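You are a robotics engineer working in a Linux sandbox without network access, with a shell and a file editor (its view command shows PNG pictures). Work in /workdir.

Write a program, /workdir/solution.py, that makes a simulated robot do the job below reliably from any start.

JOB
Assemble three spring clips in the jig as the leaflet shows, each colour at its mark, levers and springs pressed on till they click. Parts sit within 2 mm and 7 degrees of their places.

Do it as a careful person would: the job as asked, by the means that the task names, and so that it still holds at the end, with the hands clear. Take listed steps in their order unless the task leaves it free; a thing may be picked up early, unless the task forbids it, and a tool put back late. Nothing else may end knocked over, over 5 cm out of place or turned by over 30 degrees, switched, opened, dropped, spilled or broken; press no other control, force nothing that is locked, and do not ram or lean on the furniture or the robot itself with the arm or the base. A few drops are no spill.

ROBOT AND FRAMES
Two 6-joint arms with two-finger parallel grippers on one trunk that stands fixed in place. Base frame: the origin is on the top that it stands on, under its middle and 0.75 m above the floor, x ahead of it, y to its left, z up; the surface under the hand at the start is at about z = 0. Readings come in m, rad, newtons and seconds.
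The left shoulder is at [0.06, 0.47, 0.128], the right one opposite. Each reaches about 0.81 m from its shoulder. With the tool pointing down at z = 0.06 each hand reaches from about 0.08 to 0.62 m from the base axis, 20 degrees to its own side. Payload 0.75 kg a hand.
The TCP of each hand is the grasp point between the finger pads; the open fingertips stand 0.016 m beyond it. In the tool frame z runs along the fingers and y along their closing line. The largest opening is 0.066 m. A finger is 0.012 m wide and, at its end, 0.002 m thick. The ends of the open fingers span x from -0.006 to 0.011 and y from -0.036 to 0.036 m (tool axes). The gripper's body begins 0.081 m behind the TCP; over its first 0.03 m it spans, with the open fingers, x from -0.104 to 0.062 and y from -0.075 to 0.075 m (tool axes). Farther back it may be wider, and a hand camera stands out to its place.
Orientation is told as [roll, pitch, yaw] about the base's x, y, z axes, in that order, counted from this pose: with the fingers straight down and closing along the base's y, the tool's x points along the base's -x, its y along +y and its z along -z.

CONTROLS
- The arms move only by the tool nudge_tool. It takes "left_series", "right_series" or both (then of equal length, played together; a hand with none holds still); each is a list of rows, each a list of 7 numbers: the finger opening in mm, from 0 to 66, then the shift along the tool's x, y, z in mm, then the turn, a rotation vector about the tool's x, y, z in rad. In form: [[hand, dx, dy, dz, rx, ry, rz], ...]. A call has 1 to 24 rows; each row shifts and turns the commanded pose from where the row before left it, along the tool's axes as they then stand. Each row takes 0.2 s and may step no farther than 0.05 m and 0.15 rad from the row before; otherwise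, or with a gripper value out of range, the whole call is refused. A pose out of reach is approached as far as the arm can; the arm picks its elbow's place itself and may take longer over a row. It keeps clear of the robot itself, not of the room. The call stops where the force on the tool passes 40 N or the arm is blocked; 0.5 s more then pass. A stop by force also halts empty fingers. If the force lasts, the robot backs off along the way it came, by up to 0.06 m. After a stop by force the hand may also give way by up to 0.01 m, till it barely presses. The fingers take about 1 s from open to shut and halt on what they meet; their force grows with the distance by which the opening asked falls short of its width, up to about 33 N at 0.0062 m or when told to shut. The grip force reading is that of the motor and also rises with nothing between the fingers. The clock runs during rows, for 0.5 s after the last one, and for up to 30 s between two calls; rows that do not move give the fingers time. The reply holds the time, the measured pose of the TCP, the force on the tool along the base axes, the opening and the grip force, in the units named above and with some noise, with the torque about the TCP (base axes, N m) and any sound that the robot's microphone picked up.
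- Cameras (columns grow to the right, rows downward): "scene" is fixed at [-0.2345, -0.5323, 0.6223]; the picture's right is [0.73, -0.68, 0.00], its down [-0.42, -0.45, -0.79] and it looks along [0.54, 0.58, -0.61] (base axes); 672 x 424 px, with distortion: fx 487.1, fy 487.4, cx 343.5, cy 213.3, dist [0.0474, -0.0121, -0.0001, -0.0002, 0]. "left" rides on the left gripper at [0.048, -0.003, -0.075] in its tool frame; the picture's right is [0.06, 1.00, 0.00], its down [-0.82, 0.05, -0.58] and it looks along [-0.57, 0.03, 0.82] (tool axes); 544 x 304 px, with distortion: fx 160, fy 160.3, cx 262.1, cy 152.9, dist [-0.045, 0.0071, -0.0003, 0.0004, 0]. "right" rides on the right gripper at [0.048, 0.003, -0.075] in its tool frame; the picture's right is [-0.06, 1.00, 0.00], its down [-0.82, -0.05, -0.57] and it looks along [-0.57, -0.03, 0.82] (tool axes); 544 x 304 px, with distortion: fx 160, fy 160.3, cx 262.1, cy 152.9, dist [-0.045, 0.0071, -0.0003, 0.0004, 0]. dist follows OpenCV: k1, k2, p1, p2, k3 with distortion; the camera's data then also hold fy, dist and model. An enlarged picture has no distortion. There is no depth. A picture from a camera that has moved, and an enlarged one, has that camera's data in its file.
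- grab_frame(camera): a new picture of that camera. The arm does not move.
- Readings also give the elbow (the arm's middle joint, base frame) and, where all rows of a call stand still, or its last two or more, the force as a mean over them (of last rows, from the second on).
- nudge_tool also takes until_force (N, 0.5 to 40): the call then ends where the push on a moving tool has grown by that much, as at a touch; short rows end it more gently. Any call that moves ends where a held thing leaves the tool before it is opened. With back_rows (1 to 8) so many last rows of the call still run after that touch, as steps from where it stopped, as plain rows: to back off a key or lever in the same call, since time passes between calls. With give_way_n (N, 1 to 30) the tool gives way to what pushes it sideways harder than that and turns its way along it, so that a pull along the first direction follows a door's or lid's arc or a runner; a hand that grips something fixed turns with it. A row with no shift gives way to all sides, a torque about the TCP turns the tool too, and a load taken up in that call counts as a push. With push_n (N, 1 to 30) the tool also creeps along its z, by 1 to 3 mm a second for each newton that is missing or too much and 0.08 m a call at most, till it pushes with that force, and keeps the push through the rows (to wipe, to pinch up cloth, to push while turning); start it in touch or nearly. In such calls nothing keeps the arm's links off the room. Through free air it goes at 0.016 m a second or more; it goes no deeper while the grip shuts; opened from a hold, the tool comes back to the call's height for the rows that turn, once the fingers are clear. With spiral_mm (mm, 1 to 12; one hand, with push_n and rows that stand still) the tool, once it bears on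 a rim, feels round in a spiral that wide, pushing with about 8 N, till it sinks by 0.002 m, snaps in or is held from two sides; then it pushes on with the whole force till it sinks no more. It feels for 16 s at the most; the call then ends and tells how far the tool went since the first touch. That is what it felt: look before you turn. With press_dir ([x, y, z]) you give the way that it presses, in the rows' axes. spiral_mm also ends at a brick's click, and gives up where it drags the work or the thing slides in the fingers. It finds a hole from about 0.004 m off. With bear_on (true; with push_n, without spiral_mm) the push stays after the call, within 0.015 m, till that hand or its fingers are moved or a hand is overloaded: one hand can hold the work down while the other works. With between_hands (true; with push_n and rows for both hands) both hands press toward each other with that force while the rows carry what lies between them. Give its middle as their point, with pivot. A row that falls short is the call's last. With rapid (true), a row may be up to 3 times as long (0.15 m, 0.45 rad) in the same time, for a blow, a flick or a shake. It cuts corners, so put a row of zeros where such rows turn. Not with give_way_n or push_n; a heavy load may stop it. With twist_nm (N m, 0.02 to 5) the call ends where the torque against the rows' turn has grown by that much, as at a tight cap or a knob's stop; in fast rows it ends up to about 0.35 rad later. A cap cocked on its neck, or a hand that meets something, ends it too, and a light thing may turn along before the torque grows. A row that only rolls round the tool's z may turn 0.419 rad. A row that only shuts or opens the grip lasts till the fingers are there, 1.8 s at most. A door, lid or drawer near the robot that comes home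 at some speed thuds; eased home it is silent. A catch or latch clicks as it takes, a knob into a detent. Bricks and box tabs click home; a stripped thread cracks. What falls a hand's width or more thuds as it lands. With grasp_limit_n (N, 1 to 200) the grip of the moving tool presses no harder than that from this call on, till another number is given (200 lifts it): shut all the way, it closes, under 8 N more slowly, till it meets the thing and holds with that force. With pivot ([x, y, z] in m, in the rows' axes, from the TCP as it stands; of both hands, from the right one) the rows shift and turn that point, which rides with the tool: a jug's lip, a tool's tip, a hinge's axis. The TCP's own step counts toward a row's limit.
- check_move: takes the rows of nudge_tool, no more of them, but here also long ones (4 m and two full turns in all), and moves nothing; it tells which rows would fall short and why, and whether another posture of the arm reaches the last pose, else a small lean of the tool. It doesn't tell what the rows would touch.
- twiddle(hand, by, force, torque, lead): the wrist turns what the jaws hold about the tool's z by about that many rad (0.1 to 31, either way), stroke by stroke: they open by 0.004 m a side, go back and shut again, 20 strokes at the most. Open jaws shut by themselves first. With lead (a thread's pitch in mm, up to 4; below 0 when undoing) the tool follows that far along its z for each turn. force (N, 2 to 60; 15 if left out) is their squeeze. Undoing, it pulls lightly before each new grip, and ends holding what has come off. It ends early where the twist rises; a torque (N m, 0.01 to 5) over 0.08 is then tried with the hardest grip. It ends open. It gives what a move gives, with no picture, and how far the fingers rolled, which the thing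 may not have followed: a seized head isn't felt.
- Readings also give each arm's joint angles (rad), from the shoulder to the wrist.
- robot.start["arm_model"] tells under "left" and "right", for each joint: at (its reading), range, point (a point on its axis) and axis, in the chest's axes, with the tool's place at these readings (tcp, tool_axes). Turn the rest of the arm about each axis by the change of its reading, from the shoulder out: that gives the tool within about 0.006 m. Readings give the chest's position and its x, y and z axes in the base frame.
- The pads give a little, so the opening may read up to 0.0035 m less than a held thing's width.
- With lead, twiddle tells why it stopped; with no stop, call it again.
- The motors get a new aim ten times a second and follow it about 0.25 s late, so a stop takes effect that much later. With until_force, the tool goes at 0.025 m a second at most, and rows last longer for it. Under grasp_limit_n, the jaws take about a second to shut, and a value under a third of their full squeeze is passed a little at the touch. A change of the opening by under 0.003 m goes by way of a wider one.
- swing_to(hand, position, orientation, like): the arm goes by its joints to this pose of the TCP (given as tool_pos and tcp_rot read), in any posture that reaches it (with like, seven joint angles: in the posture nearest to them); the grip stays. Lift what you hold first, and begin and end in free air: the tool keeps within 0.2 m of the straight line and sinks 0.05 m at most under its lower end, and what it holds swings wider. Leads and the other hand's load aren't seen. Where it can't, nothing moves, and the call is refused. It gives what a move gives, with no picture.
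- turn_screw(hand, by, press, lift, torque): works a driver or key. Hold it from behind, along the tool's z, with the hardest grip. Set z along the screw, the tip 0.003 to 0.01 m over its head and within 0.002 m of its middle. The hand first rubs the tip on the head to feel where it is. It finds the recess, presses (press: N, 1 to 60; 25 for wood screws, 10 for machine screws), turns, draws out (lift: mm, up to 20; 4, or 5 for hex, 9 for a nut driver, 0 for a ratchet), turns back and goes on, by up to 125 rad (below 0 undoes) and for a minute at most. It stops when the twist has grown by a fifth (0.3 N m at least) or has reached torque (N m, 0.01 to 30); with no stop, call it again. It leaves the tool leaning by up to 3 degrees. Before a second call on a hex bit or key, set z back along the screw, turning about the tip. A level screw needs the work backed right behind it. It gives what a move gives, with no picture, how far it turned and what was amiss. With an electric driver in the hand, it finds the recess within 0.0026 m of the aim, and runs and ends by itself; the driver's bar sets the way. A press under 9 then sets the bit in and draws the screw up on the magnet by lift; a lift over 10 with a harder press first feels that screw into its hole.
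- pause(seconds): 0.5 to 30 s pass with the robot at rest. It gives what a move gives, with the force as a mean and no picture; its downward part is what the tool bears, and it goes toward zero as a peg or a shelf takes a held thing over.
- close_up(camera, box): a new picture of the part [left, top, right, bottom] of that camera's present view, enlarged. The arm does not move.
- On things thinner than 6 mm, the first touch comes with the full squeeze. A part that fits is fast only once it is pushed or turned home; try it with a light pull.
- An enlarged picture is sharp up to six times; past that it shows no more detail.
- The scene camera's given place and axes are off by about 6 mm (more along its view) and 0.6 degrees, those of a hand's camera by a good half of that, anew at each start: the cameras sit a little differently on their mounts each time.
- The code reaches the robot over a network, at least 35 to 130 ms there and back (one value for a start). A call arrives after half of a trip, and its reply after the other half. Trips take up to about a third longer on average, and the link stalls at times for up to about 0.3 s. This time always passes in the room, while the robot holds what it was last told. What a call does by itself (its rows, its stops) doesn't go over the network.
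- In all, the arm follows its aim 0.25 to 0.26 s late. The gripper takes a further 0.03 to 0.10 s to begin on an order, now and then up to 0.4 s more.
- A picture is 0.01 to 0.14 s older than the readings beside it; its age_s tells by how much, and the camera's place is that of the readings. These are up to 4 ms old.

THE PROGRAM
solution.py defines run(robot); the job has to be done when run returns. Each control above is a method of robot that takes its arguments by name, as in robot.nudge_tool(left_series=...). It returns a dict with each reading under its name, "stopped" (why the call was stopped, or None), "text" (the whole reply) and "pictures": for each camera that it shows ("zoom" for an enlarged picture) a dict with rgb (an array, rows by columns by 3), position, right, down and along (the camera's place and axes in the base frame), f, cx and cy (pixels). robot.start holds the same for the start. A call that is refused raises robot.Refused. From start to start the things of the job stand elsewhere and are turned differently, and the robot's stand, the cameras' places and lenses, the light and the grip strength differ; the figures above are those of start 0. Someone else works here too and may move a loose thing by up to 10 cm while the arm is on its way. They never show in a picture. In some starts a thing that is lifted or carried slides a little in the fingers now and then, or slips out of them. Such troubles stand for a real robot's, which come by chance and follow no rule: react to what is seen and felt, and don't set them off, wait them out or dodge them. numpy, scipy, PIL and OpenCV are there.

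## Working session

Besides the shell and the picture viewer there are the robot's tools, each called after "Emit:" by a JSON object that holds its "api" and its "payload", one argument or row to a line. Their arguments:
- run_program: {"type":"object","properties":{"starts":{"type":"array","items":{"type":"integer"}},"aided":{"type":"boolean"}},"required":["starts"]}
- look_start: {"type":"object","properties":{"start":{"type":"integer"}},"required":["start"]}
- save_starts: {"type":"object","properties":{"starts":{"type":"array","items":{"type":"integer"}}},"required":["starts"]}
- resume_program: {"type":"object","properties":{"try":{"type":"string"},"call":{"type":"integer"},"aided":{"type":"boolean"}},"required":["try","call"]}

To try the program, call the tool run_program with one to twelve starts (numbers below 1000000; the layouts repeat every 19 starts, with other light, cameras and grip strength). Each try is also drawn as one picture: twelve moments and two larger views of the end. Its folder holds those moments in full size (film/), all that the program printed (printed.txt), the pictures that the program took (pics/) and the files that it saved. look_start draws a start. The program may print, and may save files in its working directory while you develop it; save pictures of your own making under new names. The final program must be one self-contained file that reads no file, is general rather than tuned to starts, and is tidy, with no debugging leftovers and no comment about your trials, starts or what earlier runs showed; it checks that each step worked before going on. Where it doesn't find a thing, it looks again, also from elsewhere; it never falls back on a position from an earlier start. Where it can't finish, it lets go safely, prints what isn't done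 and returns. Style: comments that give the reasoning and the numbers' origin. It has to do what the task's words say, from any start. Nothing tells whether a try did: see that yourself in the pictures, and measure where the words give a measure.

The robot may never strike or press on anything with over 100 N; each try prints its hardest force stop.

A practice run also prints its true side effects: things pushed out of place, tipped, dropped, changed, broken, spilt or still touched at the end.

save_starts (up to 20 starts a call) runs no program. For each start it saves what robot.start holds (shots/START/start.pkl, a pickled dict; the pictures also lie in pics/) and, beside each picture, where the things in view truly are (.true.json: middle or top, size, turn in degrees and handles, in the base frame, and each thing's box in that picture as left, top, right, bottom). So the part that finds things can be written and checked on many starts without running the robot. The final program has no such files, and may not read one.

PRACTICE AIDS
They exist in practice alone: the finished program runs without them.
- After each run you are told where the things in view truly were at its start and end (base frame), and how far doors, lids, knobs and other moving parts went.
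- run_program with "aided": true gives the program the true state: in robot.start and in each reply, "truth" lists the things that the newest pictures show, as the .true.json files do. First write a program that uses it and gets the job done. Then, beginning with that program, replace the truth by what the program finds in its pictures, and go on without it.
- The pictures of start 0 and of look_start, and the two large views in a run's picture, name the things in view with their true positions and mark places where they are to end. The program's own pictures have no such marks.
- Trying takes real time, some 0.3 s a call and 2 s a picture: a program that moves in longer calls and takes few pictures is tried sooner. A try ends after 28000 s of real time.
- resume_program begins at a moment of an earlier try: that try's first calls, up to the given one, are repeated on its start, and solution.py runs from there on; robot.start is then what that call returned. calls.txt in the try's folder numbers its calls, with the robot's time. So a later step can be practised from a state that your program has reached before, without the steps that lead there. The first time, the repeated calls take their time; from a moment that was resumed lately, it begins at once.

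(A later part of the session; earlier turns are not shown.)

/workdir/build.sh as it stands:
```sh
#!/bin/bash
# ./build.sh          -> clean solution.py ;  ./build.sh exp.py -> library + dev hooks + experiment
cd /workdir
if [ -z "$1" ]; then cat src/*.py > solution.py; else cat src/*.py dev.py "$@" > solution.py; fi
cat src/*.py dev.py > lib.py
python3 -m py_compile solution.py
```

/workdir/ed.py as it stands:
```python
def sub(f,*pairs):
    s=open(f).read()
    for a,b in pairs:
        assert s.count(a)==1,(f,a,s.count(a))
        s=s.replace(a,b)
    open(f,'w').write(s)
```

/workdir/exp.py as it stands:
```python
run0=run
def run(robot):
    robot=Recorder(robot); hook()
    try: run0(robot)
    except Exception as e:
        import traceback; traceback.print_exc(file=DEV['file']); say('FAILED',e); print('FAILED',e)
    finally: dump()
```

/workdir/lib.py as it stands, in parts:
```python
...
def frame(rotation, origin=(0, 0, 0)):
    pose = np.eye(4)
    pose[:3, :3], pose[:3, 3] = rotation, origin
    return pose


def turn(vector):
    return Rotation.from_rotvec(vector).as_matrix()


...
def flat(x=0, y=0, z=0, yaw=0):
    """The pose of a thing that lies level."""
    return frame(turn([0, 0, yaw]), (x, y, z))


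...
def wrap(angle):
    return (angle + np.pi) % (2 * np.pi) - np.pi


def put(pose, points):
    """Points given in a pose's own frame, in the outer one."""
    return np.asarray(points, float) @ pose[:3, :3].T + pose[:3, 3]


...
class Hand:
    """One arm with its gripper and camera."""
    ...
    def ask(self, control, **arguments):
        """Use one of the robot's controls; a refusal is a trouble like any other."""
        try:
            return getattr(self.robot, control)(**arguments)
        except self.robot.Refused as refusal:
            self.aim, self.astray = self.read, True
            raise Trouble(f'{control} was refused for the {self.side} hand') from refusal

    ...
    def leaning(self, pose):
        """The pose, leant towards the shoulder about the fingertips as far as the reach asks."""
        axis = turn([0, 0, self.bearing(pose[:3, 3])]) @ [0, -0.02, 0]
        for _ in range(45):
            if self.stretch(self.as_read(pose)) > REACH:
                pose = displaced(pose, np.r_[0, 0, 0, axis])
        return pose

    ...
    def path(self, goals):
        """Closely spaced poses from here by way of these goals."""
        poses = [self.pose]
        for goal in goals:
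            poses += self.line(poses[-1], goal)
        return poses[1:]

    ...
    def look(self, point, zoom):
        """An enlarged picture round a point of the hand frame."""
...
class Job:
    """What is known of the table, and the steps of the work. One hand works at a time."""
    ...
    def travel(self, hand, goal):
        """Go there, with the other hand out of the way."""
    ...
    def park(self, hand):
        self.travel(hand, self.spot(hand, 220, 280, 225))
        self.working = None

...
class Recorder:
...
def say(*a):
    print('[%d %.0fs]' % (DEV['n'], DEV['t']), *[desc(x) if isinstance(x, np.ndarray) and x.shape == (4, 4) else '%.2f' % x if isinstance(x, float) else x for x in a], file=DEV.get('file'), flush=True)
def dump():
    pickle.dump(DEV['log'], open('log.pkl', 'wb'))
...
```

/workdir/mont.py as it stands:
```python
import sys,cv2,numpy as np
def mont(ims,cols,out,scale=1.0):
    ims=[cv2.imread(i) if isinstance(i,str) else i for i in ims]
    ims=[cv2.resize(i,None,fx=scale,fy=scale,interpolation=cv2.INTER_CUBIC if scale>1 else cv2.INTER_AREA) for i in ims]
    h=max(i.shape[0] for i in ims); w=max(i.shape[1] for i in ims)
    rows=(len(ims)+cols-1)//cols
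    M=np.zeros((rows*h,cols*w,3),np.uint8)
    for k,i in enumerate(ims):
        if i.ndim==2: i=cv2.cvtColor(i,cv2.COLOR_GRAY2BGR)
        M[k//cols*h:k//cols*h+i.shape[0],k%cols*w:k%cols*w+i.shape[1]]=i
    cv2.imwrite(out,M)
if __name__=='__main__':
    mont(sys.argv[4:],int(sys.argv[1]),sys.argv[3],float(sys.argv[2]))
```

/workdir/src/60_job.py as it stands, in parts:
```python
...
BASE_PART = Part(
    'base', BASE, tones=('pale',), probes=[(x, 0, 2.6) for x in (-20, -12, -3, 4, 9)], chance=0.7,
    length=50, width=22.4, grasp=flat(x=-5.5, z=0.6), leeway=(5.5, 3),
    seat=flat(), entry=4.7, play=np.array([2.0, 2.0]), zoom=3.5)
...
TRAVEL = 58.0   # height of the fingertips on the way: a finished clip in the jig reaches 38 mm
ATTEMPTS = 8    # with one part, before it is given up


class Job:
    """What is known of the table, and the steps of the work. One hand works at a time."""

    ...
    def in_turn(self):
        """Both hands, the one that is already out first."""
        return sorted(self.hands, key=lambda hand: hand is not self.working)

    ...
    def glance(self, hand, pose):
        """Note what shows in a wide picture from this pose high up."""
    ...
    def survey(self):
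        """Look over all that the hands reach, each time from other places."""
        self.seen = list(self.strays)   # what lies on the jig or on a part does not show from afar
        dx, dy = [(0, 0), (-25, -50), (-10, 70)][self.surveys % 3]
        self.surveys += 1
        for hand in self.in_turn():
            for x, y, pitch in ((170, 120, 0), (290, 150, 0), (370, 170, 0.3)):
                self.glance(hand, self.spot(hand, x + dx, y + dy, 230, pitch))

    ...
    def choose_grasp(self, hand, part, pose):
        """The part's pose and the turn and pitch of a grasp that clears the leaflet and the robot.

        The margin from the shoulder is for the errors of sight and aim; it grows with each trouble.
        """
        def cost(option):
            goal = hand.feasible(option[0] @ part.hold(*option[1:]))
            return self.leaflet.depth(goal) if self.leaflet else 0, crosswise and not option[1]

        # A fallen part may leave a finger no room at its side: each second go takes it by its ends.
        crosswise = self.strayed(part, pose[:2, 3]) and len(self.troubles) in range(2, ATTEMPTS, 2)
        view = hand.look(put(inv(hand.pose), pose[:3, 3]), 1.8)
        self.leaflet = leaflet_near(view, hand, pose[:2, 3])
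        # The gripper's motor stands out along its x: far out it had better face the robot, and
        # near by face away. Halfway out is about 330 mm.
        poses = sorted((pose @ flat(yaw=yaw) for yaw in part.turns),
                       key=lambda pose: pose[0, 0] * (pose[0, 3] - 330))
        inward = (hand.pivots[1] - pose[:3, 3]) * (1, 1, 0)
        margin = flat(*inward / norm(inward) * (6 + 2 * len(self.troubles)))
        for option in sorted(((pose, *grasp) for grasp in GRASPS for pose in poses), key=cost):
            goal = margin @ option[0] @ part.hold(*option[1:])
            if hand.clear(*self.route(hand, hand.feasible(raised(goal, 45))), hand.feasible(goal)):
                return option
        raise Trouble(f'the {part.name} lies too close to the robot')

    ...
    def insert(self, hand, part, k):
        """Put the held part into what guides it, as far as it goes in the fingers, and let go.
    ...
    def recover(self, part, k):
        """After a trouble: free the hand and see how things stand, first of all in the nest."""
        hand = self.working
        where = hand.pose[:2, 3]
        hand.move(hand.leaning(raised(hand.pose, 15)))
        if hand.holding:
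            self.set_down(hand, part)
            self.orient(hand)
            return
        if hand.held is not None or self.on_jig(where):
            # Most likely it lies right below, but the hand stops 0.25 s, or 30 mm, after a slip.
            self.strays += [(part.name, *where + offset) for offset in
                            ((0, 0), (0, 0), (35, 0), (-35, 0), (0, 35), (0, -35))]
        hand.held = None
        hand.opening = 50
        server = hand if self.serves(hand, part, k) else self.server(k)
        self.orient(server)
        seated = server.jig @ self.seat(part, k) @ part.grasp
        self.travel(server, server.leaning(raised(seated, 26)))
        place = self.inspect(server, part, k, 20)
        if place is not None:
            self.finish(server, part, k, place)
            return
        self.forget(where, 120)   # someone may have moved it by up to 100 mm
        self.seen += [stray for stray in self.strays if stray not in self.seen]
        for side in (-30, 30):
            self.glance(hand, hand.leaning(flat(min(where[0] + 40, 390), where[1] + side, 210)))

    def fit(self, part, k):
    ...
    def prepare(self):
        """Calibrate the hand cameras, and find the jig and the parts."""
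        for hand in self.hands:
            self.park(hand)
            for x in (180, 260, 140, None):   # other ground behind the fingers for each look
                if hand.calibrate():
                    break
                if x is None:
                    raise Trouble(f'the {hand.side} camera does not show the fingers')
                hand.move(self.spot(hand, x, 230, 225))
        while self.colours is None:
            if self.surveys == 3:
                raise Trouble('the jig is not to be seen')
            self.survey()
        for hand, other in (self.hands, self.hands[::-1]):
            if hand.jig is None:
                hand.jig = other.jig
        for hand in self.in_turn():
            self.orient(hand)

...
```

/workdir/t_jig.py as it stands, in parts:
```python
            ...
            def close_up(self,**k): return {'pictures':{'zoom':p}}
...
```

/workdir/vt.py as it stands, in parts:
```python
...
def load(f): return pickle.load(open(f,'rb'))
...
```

View /workdir/v/m201.png

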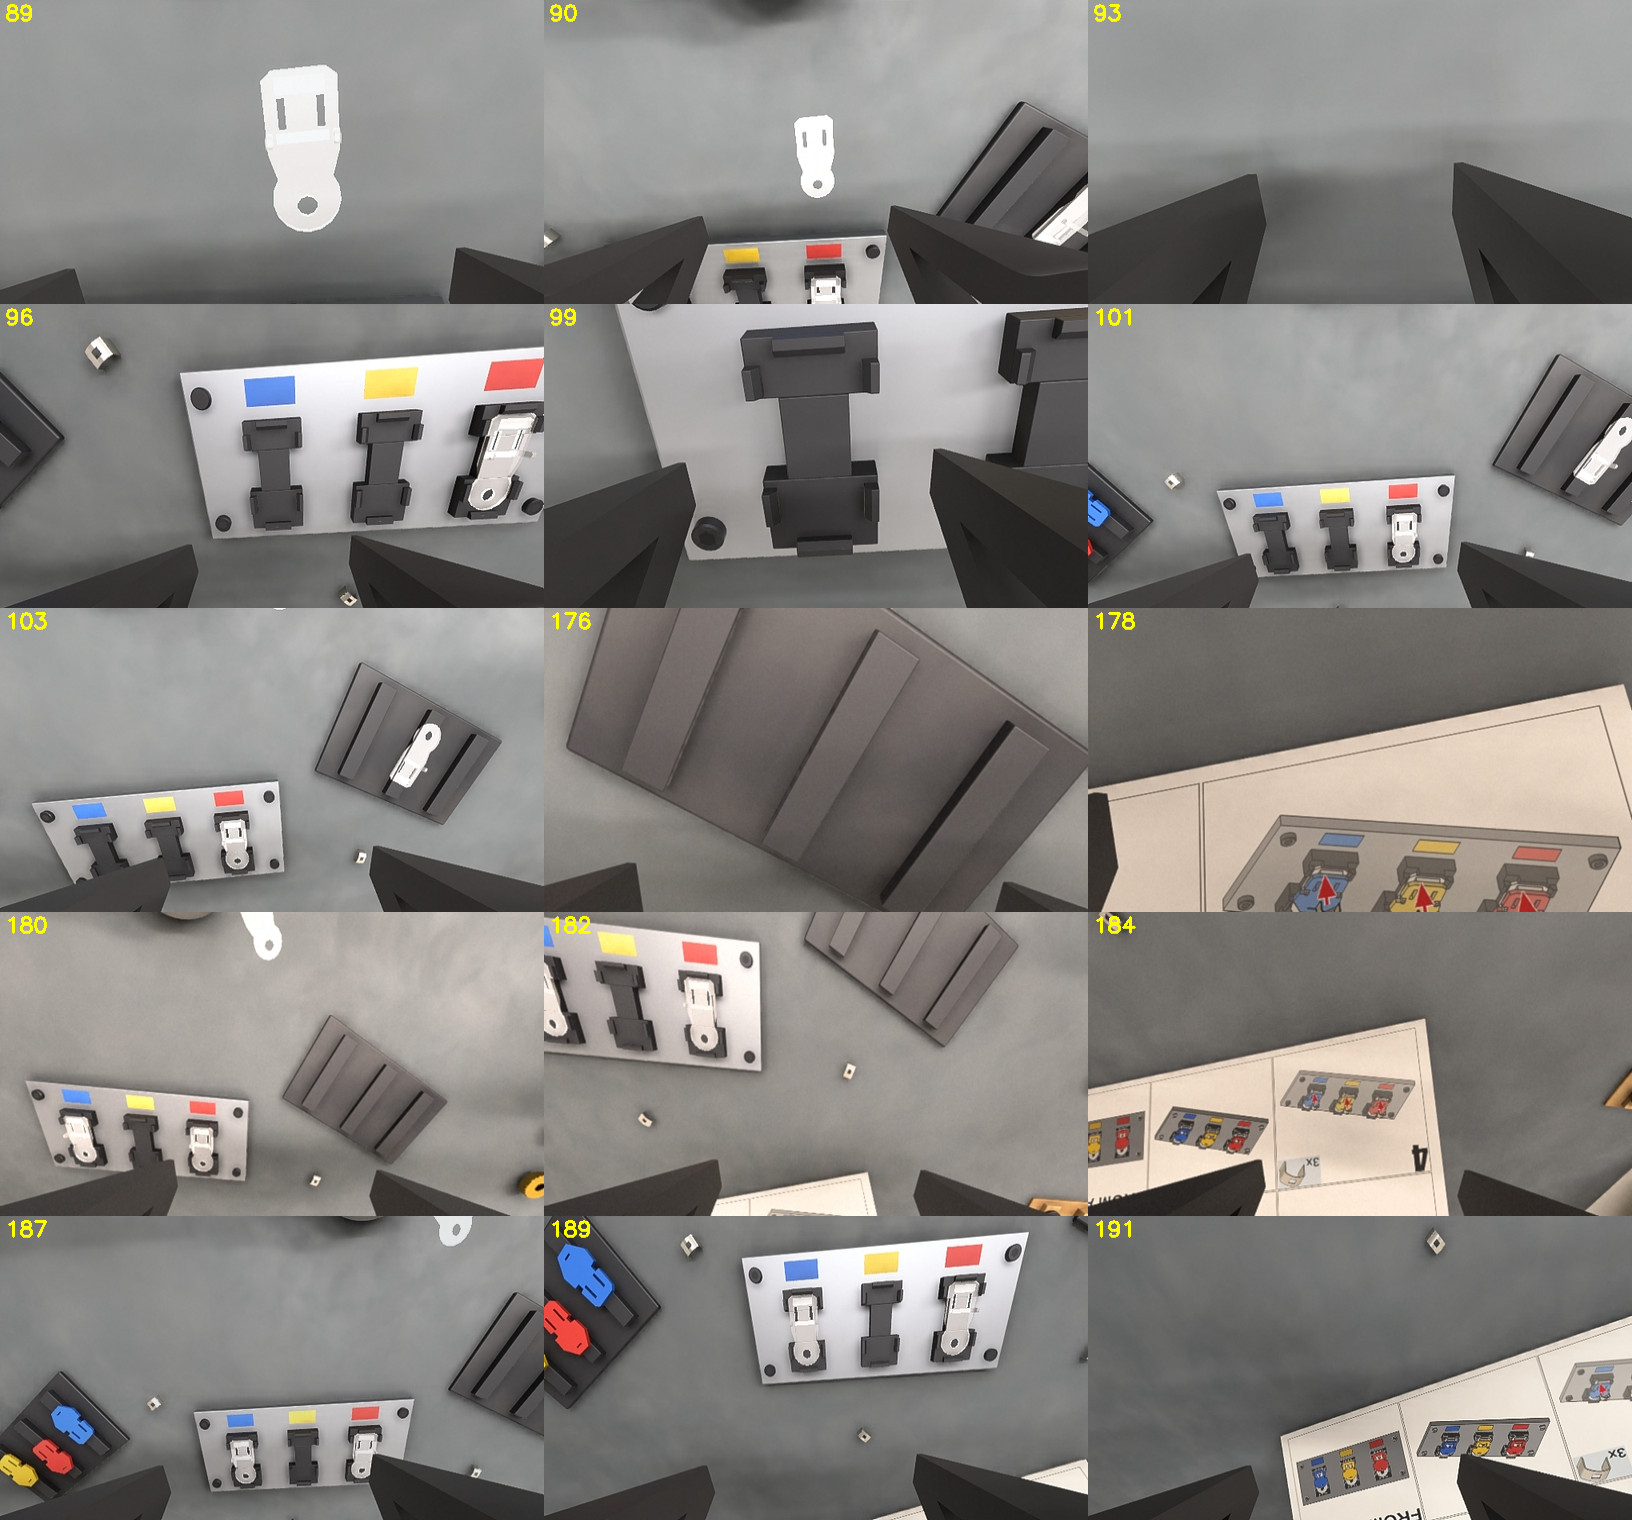

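```bash
cd /workdir; cat moved.py; for f in runs/0{2[3-9],30,31,35}_*/say.txt; do grep -B3 -A40 "no longer where" $f | grep -E "located|no longer" | head -3 | cut -c1-110 | sed "s|^|${f:5:13} |"; done 2>/dev/null | head -70; grep -h "body" -r runs/03[015]*/calls.txt | head -3; python3 - <<'EOF'
import pickle,glob,collections
c=collections.Counter()
for d in glob.glob('/workdir/runs/03[015]_*'):
    for n,k,r in pickle.load(open(d+'/log.pkl','rb')):
        if n=='check_move' and 'every row' not in r['text']: c[r['text'][:420]]+=1
for t,n in list(c.items())[:6]: print(n,t,'\n')
EOF
```

```text
# distance of each located part from its true start place; slides of held parts between sights
import json,re,glob,sys,numpy as np
for d in sorted(glob.glob('runs/'+sys.argv[1])):
    s=int(d.split('start')[1])%19; T={}
    for f in glob.glob(f'shots/{s}/pics/*.true.json'):
        for t in json.load(open(f))['things']: T[(t['name'],*t['centre'][:2])]=t
    out=[]
    for l in open(d+'/say.txt'):
        m=re.search(r'\[(\d+).*located (.*) (left|right) \((\S+) (\S+)',l)
        if m:
            k=m[2].split(); p=np.array([float(m[4]),float(m[5])])
            ds=[np.hypot(*(p-1000*np.array(c))) for n,*c in T if all(w in n for w in k) and 'clip' in n]
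            out.append('%s%s:%.0f'%(k[-1][0],m[1],min(ds+[999])))
    print(d,*out)
023_start18/s [75 103s] located base right (509.95 -85.58 6.03 | 0.0 0.0 -27.9)
023_start18/s [77 105s] TROUBLE the base is no longer where it was
023_start18/s [85 117s] located base left (336.03 150.82 13.87 | 0.0 0.0 -176.9)
023_start2/sa [449 696s] located spring right (527.56 -206.73 3.37 | 0.0 0.0 1.1)
023_start2/sa [454 706s] TROUBLE the spring is no longer where it was
023_start2/sa [462 719s] located spring right (527.75 -268.34 12.46 | 0.0 0.0 85.8)
023_start6/sa [523 806s] located spring right (509.95 -152.00 0.08 | 0.0 0.0 -2.8)
023_start6/sa [528 816s] TROUBLE the spring is no longer where it was
023_start6/sa [537 834s] located spring left (539.56 127.93 13.79 | 0.0 0.0 90.8)
024_start0/sa [265 384s] located spring right (394.83 -216.15 0.26 | 0.0 0.0 83.2)
024_start0/sa [267 388s] TROUBLE the spring is no longer where it was
024_start0/sa [277 405s] located spring right (321.13 -248.41 10.67 | 0.0 0.0 82.5)
024_start12/s [24 30s] located base left (238.23 243.64 7.02 | 0.0 0.0 -29.7)
024_start12/s [28 35s] TROUBLE the base is no longer where it was
024_start12/s [38 48s] located base left (231.85 216.25 6.85 | 0.0 0.0 -27.7)
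024_start4/sa [279 426s] located spring left (392.71 36.50 1.35 | 0.0 0.0 70.8)
024_start4/sa [281 431s] TROUBLE the spring is no longer where it was
024_start4/sa [293 453s] located spring right (386.66 -61.51 3.08 | 0.0 0.0 18.2)
024_start8/sa [72 97s] located base right (183.41 32.14 1.21 | 0.0 0.0 -0.9)
024_start8/sa [74 100s] TROUBLE the base is no longer where it was
024_start8/sa [84 113s] located base right (199.39 81.59 1.28 | 0.0 0.0 11.5)
028_start16/s [83 117s] TROUBLE the base is no longer where it was
028_start16/s [94 136s] located base left (200.59 204.62 12.99 | 0.0 0.0 -176.2)
028_start16/s [119 179s] located base right (174.65 55.98 1.23 | 0.0 0.0 0.9)
028_start25/s [284 399s] TROUBLE the spring is no longer where it was
028_start25/s [295 421s] located spring right (356.35 -97.48 3.80 | 0.0 0.0 143.6)
028_start25/s [339 491s] located spring right (396.52 -81.44 10.70 | 0.0 0.0 168.8)
028_start38/s [320 467s] TROUBLE the spring is no longer where it was
028_start38/s [330 484s] located spring left (339.77 201.26 3.30 | 0.0 0.0 64.0)
028_start38/s [377 552s] located spring right (221.01 -188.42 4.72 | 0.0 0.0 27.1)
028_start40/s [486 706s] TROUBLE the spring is no longer where it was
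030_start44/s [191 251s] TROUBLE the base is no longer where it was
030_start44/s [201 267s] located base right (161.10 -7.33 -1.02 | 0.0 0.0 -9.4)
030_start44/s [232 298s] located red lever right (241.80 -275.66 15.41 | 0.0 0.0 -33.2)
031_start107/ [100 142s] TROUBLE the base is no longer where it was
031_start107/ [111 162s] located base left (199.28 135.34 14.54 | 0.0 0.0 -31.1)
031_start107/ [134 194s] located base right (176.17 -2.16 -1.46 | 0.0 0.0 5.9)
035_start201/ [89 115s] located base right [125.   0.] (126.99 9.54 0.37 | 0.0 0.0 1.8)
035_start201/ [93 117s] TROUBLE the base is no longer where it was
035_start201/ [108 140s] located base left [170. 185.] (165.55 169.51 14.29 | 0.0 0.0 150.5)
035_start205/ [100 140s] located base right [184.   0.] (173.41 -2.48 0.45 | 0.0 0.0 -2.0)
035_start205/ [104 143s] TROUBLE the base is no longer where it was
035_start205/ [119 166s] located base left [145. 197.] (146.42 188.61 15.42 | 0.0 0.0 24.0)
035_start211/ [88 123s] located base right [178.  40.] (173.49 41.17 -1.87 | 0.0 0.0 1.5)
035_start211/ [92 126s] TROUBLE the base is no longer where it was
035_start211/ [105 146s] located base right [139.  82.] (137.27 82.49 -2.21 | 0.0 0.0 6.0)
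2 right hand would fall short: row 7, 8, 9, 10 (row 7: the arm would meet the robot's body; short by 0.008 m and 0.0 rad; no clear posture reaches the last pose from here) 

6 right hand would fall short: row 7, 8, 9, 10 (row 7: the arm would meet the robot's body; short by 0.006 m and 0.0 rad; no clear posture reaches the last pose from here) 

1 right hand would fall short: row 7, 8, 9, 10 (row 7: the arm would meet the robot's body; short by 0.007 m and 0.0 rad; no clear posture reaches the last pose from here) 

1 right hand would fall short: row 5 (row 5: the arm would meet the robot's body; short by 0.019 m and 0.0 rad; no clear posture reaches the last pose from here; it does with the tool turned by [-0.262, -0.035, 0.0] rad about the base axes) 

1 right hand would fall short: row 7 (row 7: the arm would meet the robot's body; short by 0.008 m and 0.0 rad; no clear posture reaches the last pose from here; it does with the tool turned by [-0.262, -0.035, 0.017] rad about the base axes) 

1 right hand would fall short: row 5, 6 (row 5: the arm would meet the robot's body; short by 0.009 m and 0.0 rad; no clear posture reaches the last pose from here; it does with the tool turned by [-0.209, 0.157, -0.017] rad about the base axes) 
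```

View /workdir/runs/035_start201/film/11_919s.png

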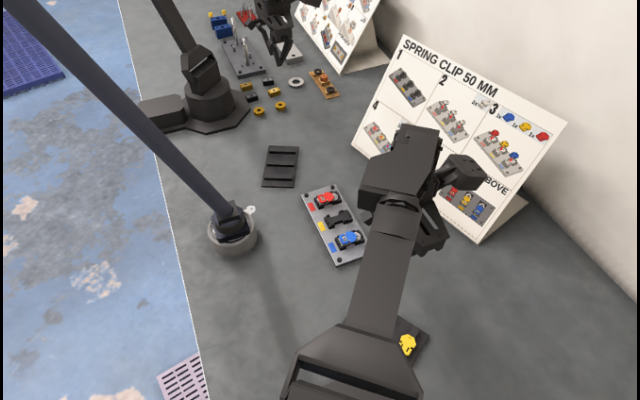

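```bash
cd /workdir; cat > exp_post.py <<'EOF'
import re
def run(robot):
    robot=Recorder(robot); J=Job(robot)
    H=J.hands[0]; J.park(J.hands[1]); J.travel(H,flat(200,120,120))
    def probe(poses):
        rows,_=H.rows(poses,longest=100)
        t=H.ask('check_move',left_series=rows)['text']
        m=re.search(r'short: row (\d+).*?\(row \d+: ([^;]*)',t)
        return (int(m[1])-1,m[2][:40]) if m else (None,'')
    for z in (3,95):
      for pitch in (0,0.4):
        for b in (-30,0,45,90):
            out=[]
            for yaw in range(0,360,45):
                rs=np.arange(200,20,-10)
                R=turn([0,0,np.radians(yaw+b)]); R=turn(np.array([-np.sin(np.radians(b)),np.cos(np.radians(b)),0])*pitch)@R
                poses=[frame(R,(r*np.cos(np.radians(b)),r*np.sin(np.radians(b)),z)) for r in rs]
                i,why=probe(poses)
                out.append('%s%s'%(rs[i] if i is not None else '-','' if 'body' in why or i is None else '?'))
            say('z',z,'lean',pitch,'bearing',b,out)
    for z in (3,95,210):
      for pitch in (0,0.4):
        out=[]
        for y in (100,150,200,250,300,350,400):
            xs=np.arange(200,-40,-12)
            i,why=probe([frame(turn([0,pitch,0]),(x,y,z)) for x in xs])
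            out.append('%d:%s%s'%(y,xs[i] if i is not None else '-','' if 'body' in why or i is None else '?'))
        say('z',z,'pitch',pitch,out)
    for pose in (frame(turn([0,0.45,0]),(130,100,210)),frame(turn([0,0.45,0]),(110,250,210)),frame(turn([0,0.45,0]),(130,0,120))):
        try:
            J.travel(H,pose); r=robot.grab_frame(camera='left'); H.look((-48,0,-300),2); say(H.pose)
        except Trouble as t: say(t)
    robot.close_up(camera='scene',box=[180,180,320,290])
    dump()
EOF
./build.sh exp_post.py
```

```text
(no output)
```

Emit:
{"api": "run_program", "payload": {
  "starts": [201],
  "aided": true
}}

```text
start 201: the program ran to its end; ended at 27 s after 184 calls; force stops 0; side effects: none; picture: runs/036_start201/film.png
truly, at the start (base frame, m): large clip base middle [0.188, 0.22, 0.021], turned -23.0 degrees; large clip base middle [0.167, 0.177, 0.021], turned 152.0 degrees; large clip base middle [0.151, 0.13, 0.021], turned -27.0 degrees; red clip lever middle [0.216, -0.315, 0.017], turned 28.0 degrees; large clip spring middle [0.264, 0.14, 0.006], turned 74.0 degrees; yellow clip lever middle [0.23, -0.362, 0.017], turned 34.0 degrees; large clip spring middle [0.327, -0.061, 0.006], turned 136.0 degrees; large clip spring middle [0.17, -0.195, 0.006], turned -151.0 degrees; leaflet middle [0.521, 0.005, 0.133], turned -73.0 degrees; ribbed parts board middle [0.169, 0.175, 0.008], turned -115.0 degrees; ribbed parts board middle [0.209, -0.319, 0.008], turned -59.0 degrees; brass thumb nut middle [0.245, 0.4, 0.009], turned 90.0 degrees; brass thumb nut middle [0.18, 0.4, 0.009], turned 90.0 degrees; thick black washer middle [0.41, 0.413, 0.016], turned -90.0 degrees; copper sprue bush middle [0.41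, 0.465, 0.019], turned -90.0 degrees; brass core insert middle [0.25, 0.475, 0.008], turned -80.0 degrees
truly, at the end (base frame, m): large clip base middle [0.188, 0.22, 0.021], turned -23.0 degrees; large clip base middle [0.167, 0.177, 0.021], turned 152.0 degrees; large clip base middle [0.151, 0.13, 0.021], turned -27.0 degrees; red clip lever middle [0.216, -0.315, 0.017], turned 28.0 degrees; large clip spring middle [0.264, 0.14, 0.006], turned 74.0 degrees; yellow clip lever middle [0.23, -0.362, 0.017], turned 34.0 degrees; large clip spring middle [0.327, -0.061, 0.006], turned 136.0 degrees; blue clip lever middle [0.183, -0.279, 0.017], turned -147.0 degrees; large clip spring middle [0.17, -0.195, 0.006], turned -151.0 degrees; ribbed parts board middle [0.169, 0.175, 0.008], turned -115.0 degrees; ribbed parts board middle [0.209, -0.319, 0.008], turned -59.0 degrees; leaflet middle [0.521, 0.005, 0.133], turned -73.0 degrees; brass thumb nut middle [0.18, 0.4, 0.009], turned 90.0 degrees; brass thumb nut middle [0.245, 0.4, 0.009], turned 90.0 degrees
```

```bash
cd /workdir; cat runs/036_start201/say.txt; ls runs/036_start201/pics | grep png; python3 mont.py 2 1.4 v/post.png $(ls runs/036_start201/pics/*.png | tail -7)
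```

```text
[12 8s] z 3 lean 0 bearing -30 ['80', '90', '100', '200?', '200?', '90', '100', '90']
[20 8s] z 3 lean 0 bearing 0 ['80', '90', '100', '200?', '200?', '90', '100', '90']
[28 8s] z 3 lean 0 bearing 45 ['80', '110?', '200?', '200?', '120', '90', '100', '90']
[36 8s] z 3 lean 0 bearing 90 ['200?', '200?', '200?', '90', '130', '90', '100', '90']
[44 8s] z 3 lean 0.40 bearing -30 ['200?', '200?', '200?', '200?', '200?', '200?', '200?', '200?']
[52 8s] z 3 lean 0.40 bearing 0 ['40', '70', '80', '200?', '50', '70', '80', '70']
[60 8s] z 3 lean 0.40 bearing 45 ['40', '70', '160?', '70', '50', '70', '80', '70']
[68 8s] z 3 lean 0.40 bearing 90 ['200?', '200?', '80', '70', '70', '70', '80', '70']
[76 8s] z 95 lean 0 bearing -30 ['200?', '200?', '200?', '200?', '200?', '200?', '200?', '200?']
[84 8s] z 95 lean 0 bearing 0 ['40', '50', '80?', '200?', '200?', '40', '60', '50']
[92 8s] z 95 lean 0 bearing 45 ['40', '110?', '200?', '200?', '90', '60', '70', '40']
[100 8s] z 95 lean 0 bearing 90 ['200?', '200?', '200?', '100', '110', '80', '80', '60']
[108 8s] z 95 lean 0.40 bearing -30 ['200?', '200?', '200?', '200?', '200?', '200?', '200?', '200?']
[116 8s] z 95 lean 0.40 bearing 0 ['-', '30', '40', '200?', '-', '-', '40', '30']
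[124 8s] z 95 lean 0.40 bearing 45 ['-', '30', '200?', '-', '-', '30', '40', '30']
[132 8s] z 95 lean 0.40 bearing 90 ['200?', '200?', '50', '50', '-', '40', '50', '-']
[139 8s] z 3 pitch 0 ['100:32', '150:-', '200:-', '250:-', '300:80', '350:176', '400:188']
[146 8s] z 3 pitch 0.40 ['100:20', '150:-', '200:-', '250:-', '300:68', '350:152', '400:164']
[153 8s] z 95 pitch 0 ['100:-', '150:-', '200:-', '250:-', '300:-', '350:-', '400:116']
[160 8s] z 95 pitch 0.40 ['100:-', '150:-', '200:-', '250:-', '300:-', '350:-', '400:116']
[167 8s] z 210 pitch 0 ['100:-', '150:-', '200:-', '250:-', '300:-', '350:-', '400:-']
[174 8s] z 210 pitch 0.40 ['100:-', '150:-', '200:-', '250:-', '300:-', '350:-', '400:-']
[176 20s] TEXT ['taken']
[177 20s] (129.98 101.14 208.67 | 0.5 25.6 -0.0)
[179 23s] TEXT ['taken']
[180 23s] (111.64 248.21 210.95 | -0.3 25.4 0.1)
[182 26s] TEXT ['taken']
[183 26s] (132.24 0.23 121.95 | -0.1 25.4 0.2)
000_left.png
000_right.png
000_scene.png
179_left.png
180_zoom.png
182_left.png
183_zoom.png
186_left.png
187_zoom.png
188_zoom.png
```

View /workdir/v/post.png

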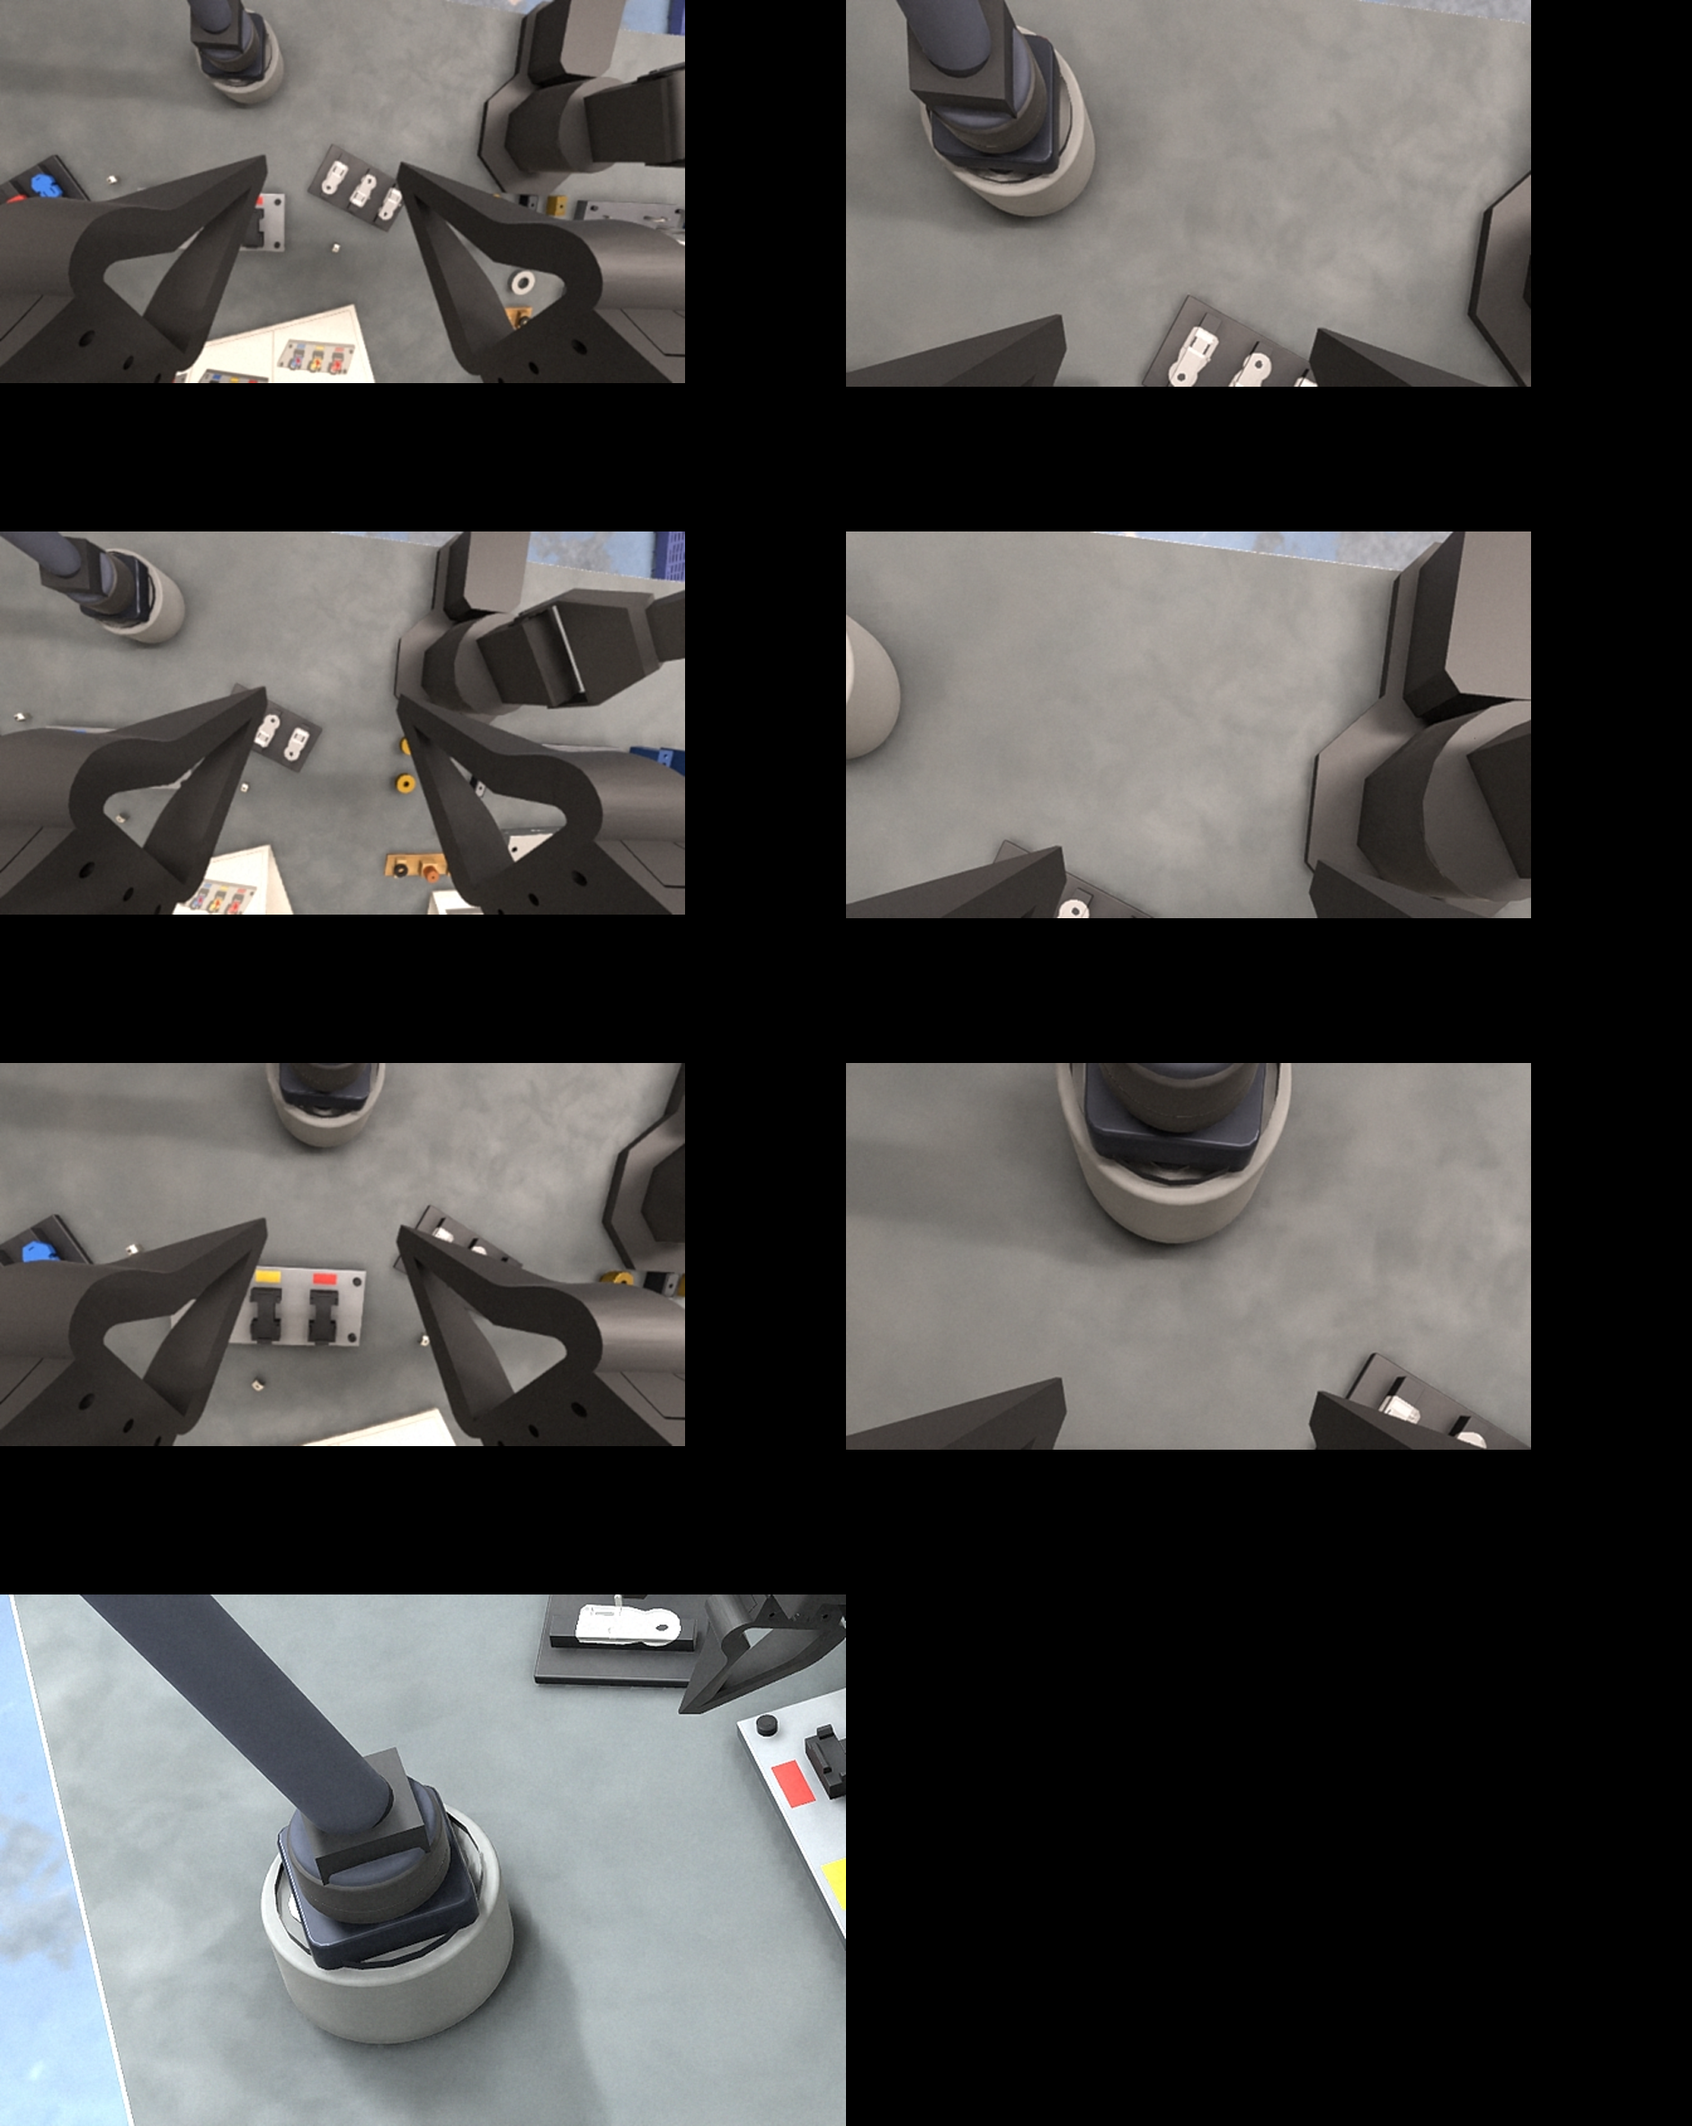

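```bash
cd /workdir; cat > /tmp/e4.py <<'EOF'
import sys; sys.path.insert(0,'/workdir')
import ed
ed.sub('src/60_job.py',
("""ATTEMPTS = 8    # with one part, before it is given up
""","""ATTEMPTS = 8    # with one part, before it is given up
# A wide look takes in from 90 mm behind the hand to 110 mm ahead of it. Each survey shifts its
# looks by one of these; the second takes in the strip beside the trunk.
SURVEYS = [(0, 0), (-85, 60), (-25, -50), (-10, 70)]
"""),
("""        dx, dy = [(0, 0), (-25, -50), (-10, 70)][self.surveys % 3]
""","""        dx, dy = SURVEYS[self.surveys % len(SURVEYS)]
"""),
("if self.surveys == 3:","if self.surveys == len(SURVEYS):"),
("""        for side in (-30, 30):
            self.glance(hand, hand.leaning(flat(min(where[0] + 40, 390), where[1] + side, 210)))
""","""        for x, y in where + [(40, -30), (40, 30), (-45, 0)]:
            self.glance(hand, hand.leaning(flat(np.clip(x, 85, 390), y, 210)))
"""),
("""        The margin from the shoulder is for the errors of sight and aim; it grows with each trouble.
""","""        The margin from the shoulder or the trunk, whichever is nearer, is for the errors of sight
        and aim; it grows with each trouble.
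"""),
("""        inward = (hand.pivots[1] - pose[:3, 3]) * (1, 1, 0)
""","""        inward = min(hand.pivots[1, :2] - pose[:2, 3], -pose[:2, 3], key=norm)
"""))
EOF
python3 /tmp/e4.py; cat > exp_post.py <<'EOF'
def run(robot):
    robot=Recorder(robot); J=Job(robot)
    rng=np.random.default_rng(int(abs(robot.start['left_tool_pos'][0])*1e5))
    J.prepare()
    globals()['leaflet_near']=lambda *a: None
    look=Hand.look; Hand.look=lambda *a: None
    rim=np.array([(x,y,0) for x in np.linspace(-25,25,7) for y in (-11,11)])
    cases=[]
    while len(cases)<40:
        r,b,yaw=rng.uniform(58,115),rng.uniform(-1.2,1.2),rng.uniform(-np.pi,np.pi)
        pose=flat(r*np.cos(b),r*np.sin(b),0,yaw)
        if norm(put(pose,rim)[:,:2],axis=1).min()>48: cases.append((pose,r,b,yaw))
    for H in J.in_turn():
        for pose,r,b,yaw in cases:
            try:
                H.opening=66; J.travel(H,H.leaning(flat(*pose[:2,3],95)))
                o=J.choose_grasp(H,BASE_PART,pose)[1:]
            except Trouble as t: o=str(t)
            say(H.side,'r %.0f b %.0f rel %.0f'%(r,np.degrees(b),np.degrees(wrap(yaw-b))),o)
    dump()
EOF
./build.sh exp_post.py
```

```text
(no output)
```

Emit:
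{"api": "run_program", "payload": {
  "starts": [201,208],
  "aided": true
}}

```text
start 201: the program ran to its end; ended at 195 s after 557 calls; force stops 0; side effects: none; picture: runs/037_start201/film.png
truly, at the start (base frame, m): large clip base middle [0.188, 0.22, 0.021], turned -23.0 degrees; large clip base middle [0.167, 0.177, 0.021], turned 152.0 degrees; large clip base middle [0.151, 0.13, 0.021], turned -27.0 degrees; red clip lever middle [0.216, -0.315, 0.017], turned 28.0 degrees; large clip spring middle [0.264, 0.14, 0.006], turned 74.0 degrees; yellow clip lever middle [0.23, -0.362, 0.017], turned 34.0 degrees; large clip spring middle [0.327, -0.061, 0.006], turned 136.0 degrees; large clip spring middle [0.17, -0.195, 0.006], turned -151.0 degrees; leaflet middle [0.521, 0.005, 0.133], turned -73.0 degrees; ribbed parts board middle [0.169, 0.175, 0.008], turned -115.0 degrees; ribbed parts board middle [0.209, -0.319, 0.008], turned -59.0 degrees; brass thumb nut middle [0.245, 0.4, 0.009], turned 90.0 degrees; brass thumb nut middle [0.18, 0.4, 0.009], turned 90.0 degrees; thick black washer middle [0.41, 0.413, 0.016], turned -90.0 degrees; copper sprue bush middle [0.41, 0.465, 0.019], turned -90.0 degrees; brass core insert middle [0.25, 0.475, 0.008], turned -80.0 degrees
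truly, at the end (base frame, m): large clip base middle [0.188, 0.22, 0.021], turned -23.0 degrees; large clip base middle [0.167, 0.177, 0.021], turned 152.0 degrees; large clip base middle [0.151, 0.13, 0.021], turned -27.0 degrees; red clip lever middle [0.216, -0.315, 0.017], turned 28.0 degrees; large clip spring middle [0.264, 0.14, 0.006], turned 74.0 degrees; yellow clip lever middle [0.23, -0.362, 0.017], turned 34.0 degrees; large clip spring middle [0.327, -0.061, 0.006], turned 136.0 degrees; blue clip lever middle [0.183, -0.279, 0.017], turned -147.0 degrees; large clip spring middle [0.17, -0.195, 0.006], turned -151.0 degrees; ribbed parts board middle [0.169, 0.175, 0.008], turned -115.0 degrees; brass thumb nut middle [0.245, 0.4, 0.009], turned 90.0 degrees; brass thumb nut middle [0.18, 0.4, 0.009], turned 90.0 degrees; brass core insert middle [0.25, 0.475, 0.008], turned -80.0 degrees; black core insert middle [0.18, 0.475, 0.008], turned -87.0 degrees; thick black washer middle [0.41, 0.413, 0.016], turned -90.0 degrees; steel locating ring middle [0.33, 0.5, 0.005], turned -90.0 degrees

start 208: the program ran to its end; ended at 201 s after 657 calls; force stops 0; side effects: none; picture: runs/037_start208/film.png
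truly, at the start (base frame, m): large clip base middle [0.321, 0.198, 0.021], turned 10.0 degrees; large clip base middle [0.327, 0.15, 0.021], turned -175.0 degrees; large clip base middle [0.339, 0.103, 0.021], turned 6.0 degrees; red clip lever middle [0.187, -0.271, 0.017], turned -14.0 degrees; large clip spring middle [0.185, 0.315, 0.006], turned 73.0 degrees; yellow clip lever middle [0.165, -0.316, 0.017], turned -8.0 degrees; large clip spring middle [0.386, -0.049, 0.006], turned 135.0 degrees; blue clip lever middle [0.187, -0.222, 0.017], turned 171.0 degrees; large clip spring middle [0.367, -0.099, 0.006], turned -98.0 degrees; leaflet middle [0.53, -0.071, 0.133], turned -93.0 degrees; ribbed parts board middle [0.329, 0.15, 0.008], turned -82.0 degrees; ribbed parts board middle [0.179, -0.27, 0.008], turned -101.0 degrees; brass thumb nut middle [0.245, 0.45, 0.009], turned 90.0 degrees; brass thumb nut middle [0.18, 0.45, 0.009], turned 90.0 degrees; thick black washer middle [0.41, 0.463, 0.016], turned -90.0 degrees; brass core insert middle [0.25, 0.525, 0.008], turned -80.0 degrees
truly, at the end (base frame, m): large clip base middle [0.321, 0.198, 0.021], turned 10.0 degrees; large clip base middle [0.327, 0.15, 0.021], turned -175.0 degrees; large clip base middle [0.339, 0.103, 0.021], turned 6.0 degrees; red clip lever middle [0.187, -0.271, 0.017], turned -14.0 degrees; large clip spring middle [0.185, 0.315, 0.006], turned 73.0 degrees; yellow clip lever middle [0.165, -0.316, 0.017], turned -8.0 degrees; large clip spring middle [0.386, -0.049, 0.006], turned 135.0 degrees; blue clip lever middle [0.187, -0.222, 0.017], turned 171.0 degrees; large clip spring middle [0.367, -0.099, 0.006], turned -98.0 degrees; brass thumb nut middle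 [0.18, 0.45, 0.009], turned 90.0 degrees; brass thumb nut middle [0.245, 0.45, 0.009], turned 90.0 degrees; ribbed parts board middle [0.329, 0.15, 0.008], turned -82.0 degrees; black core insert middle [0.18, 0.525, 0.008], turned -87.0 degrees; brass core insert middle [0.25, 0.525, 0.008], turned -80.0 degrees; thick black washer middle [0.41, 0.463, 0.016], turned -90.0 degrees; copper sprue bush middle [0.41, 0.515, 0.019], turned -90.0 degrees
```

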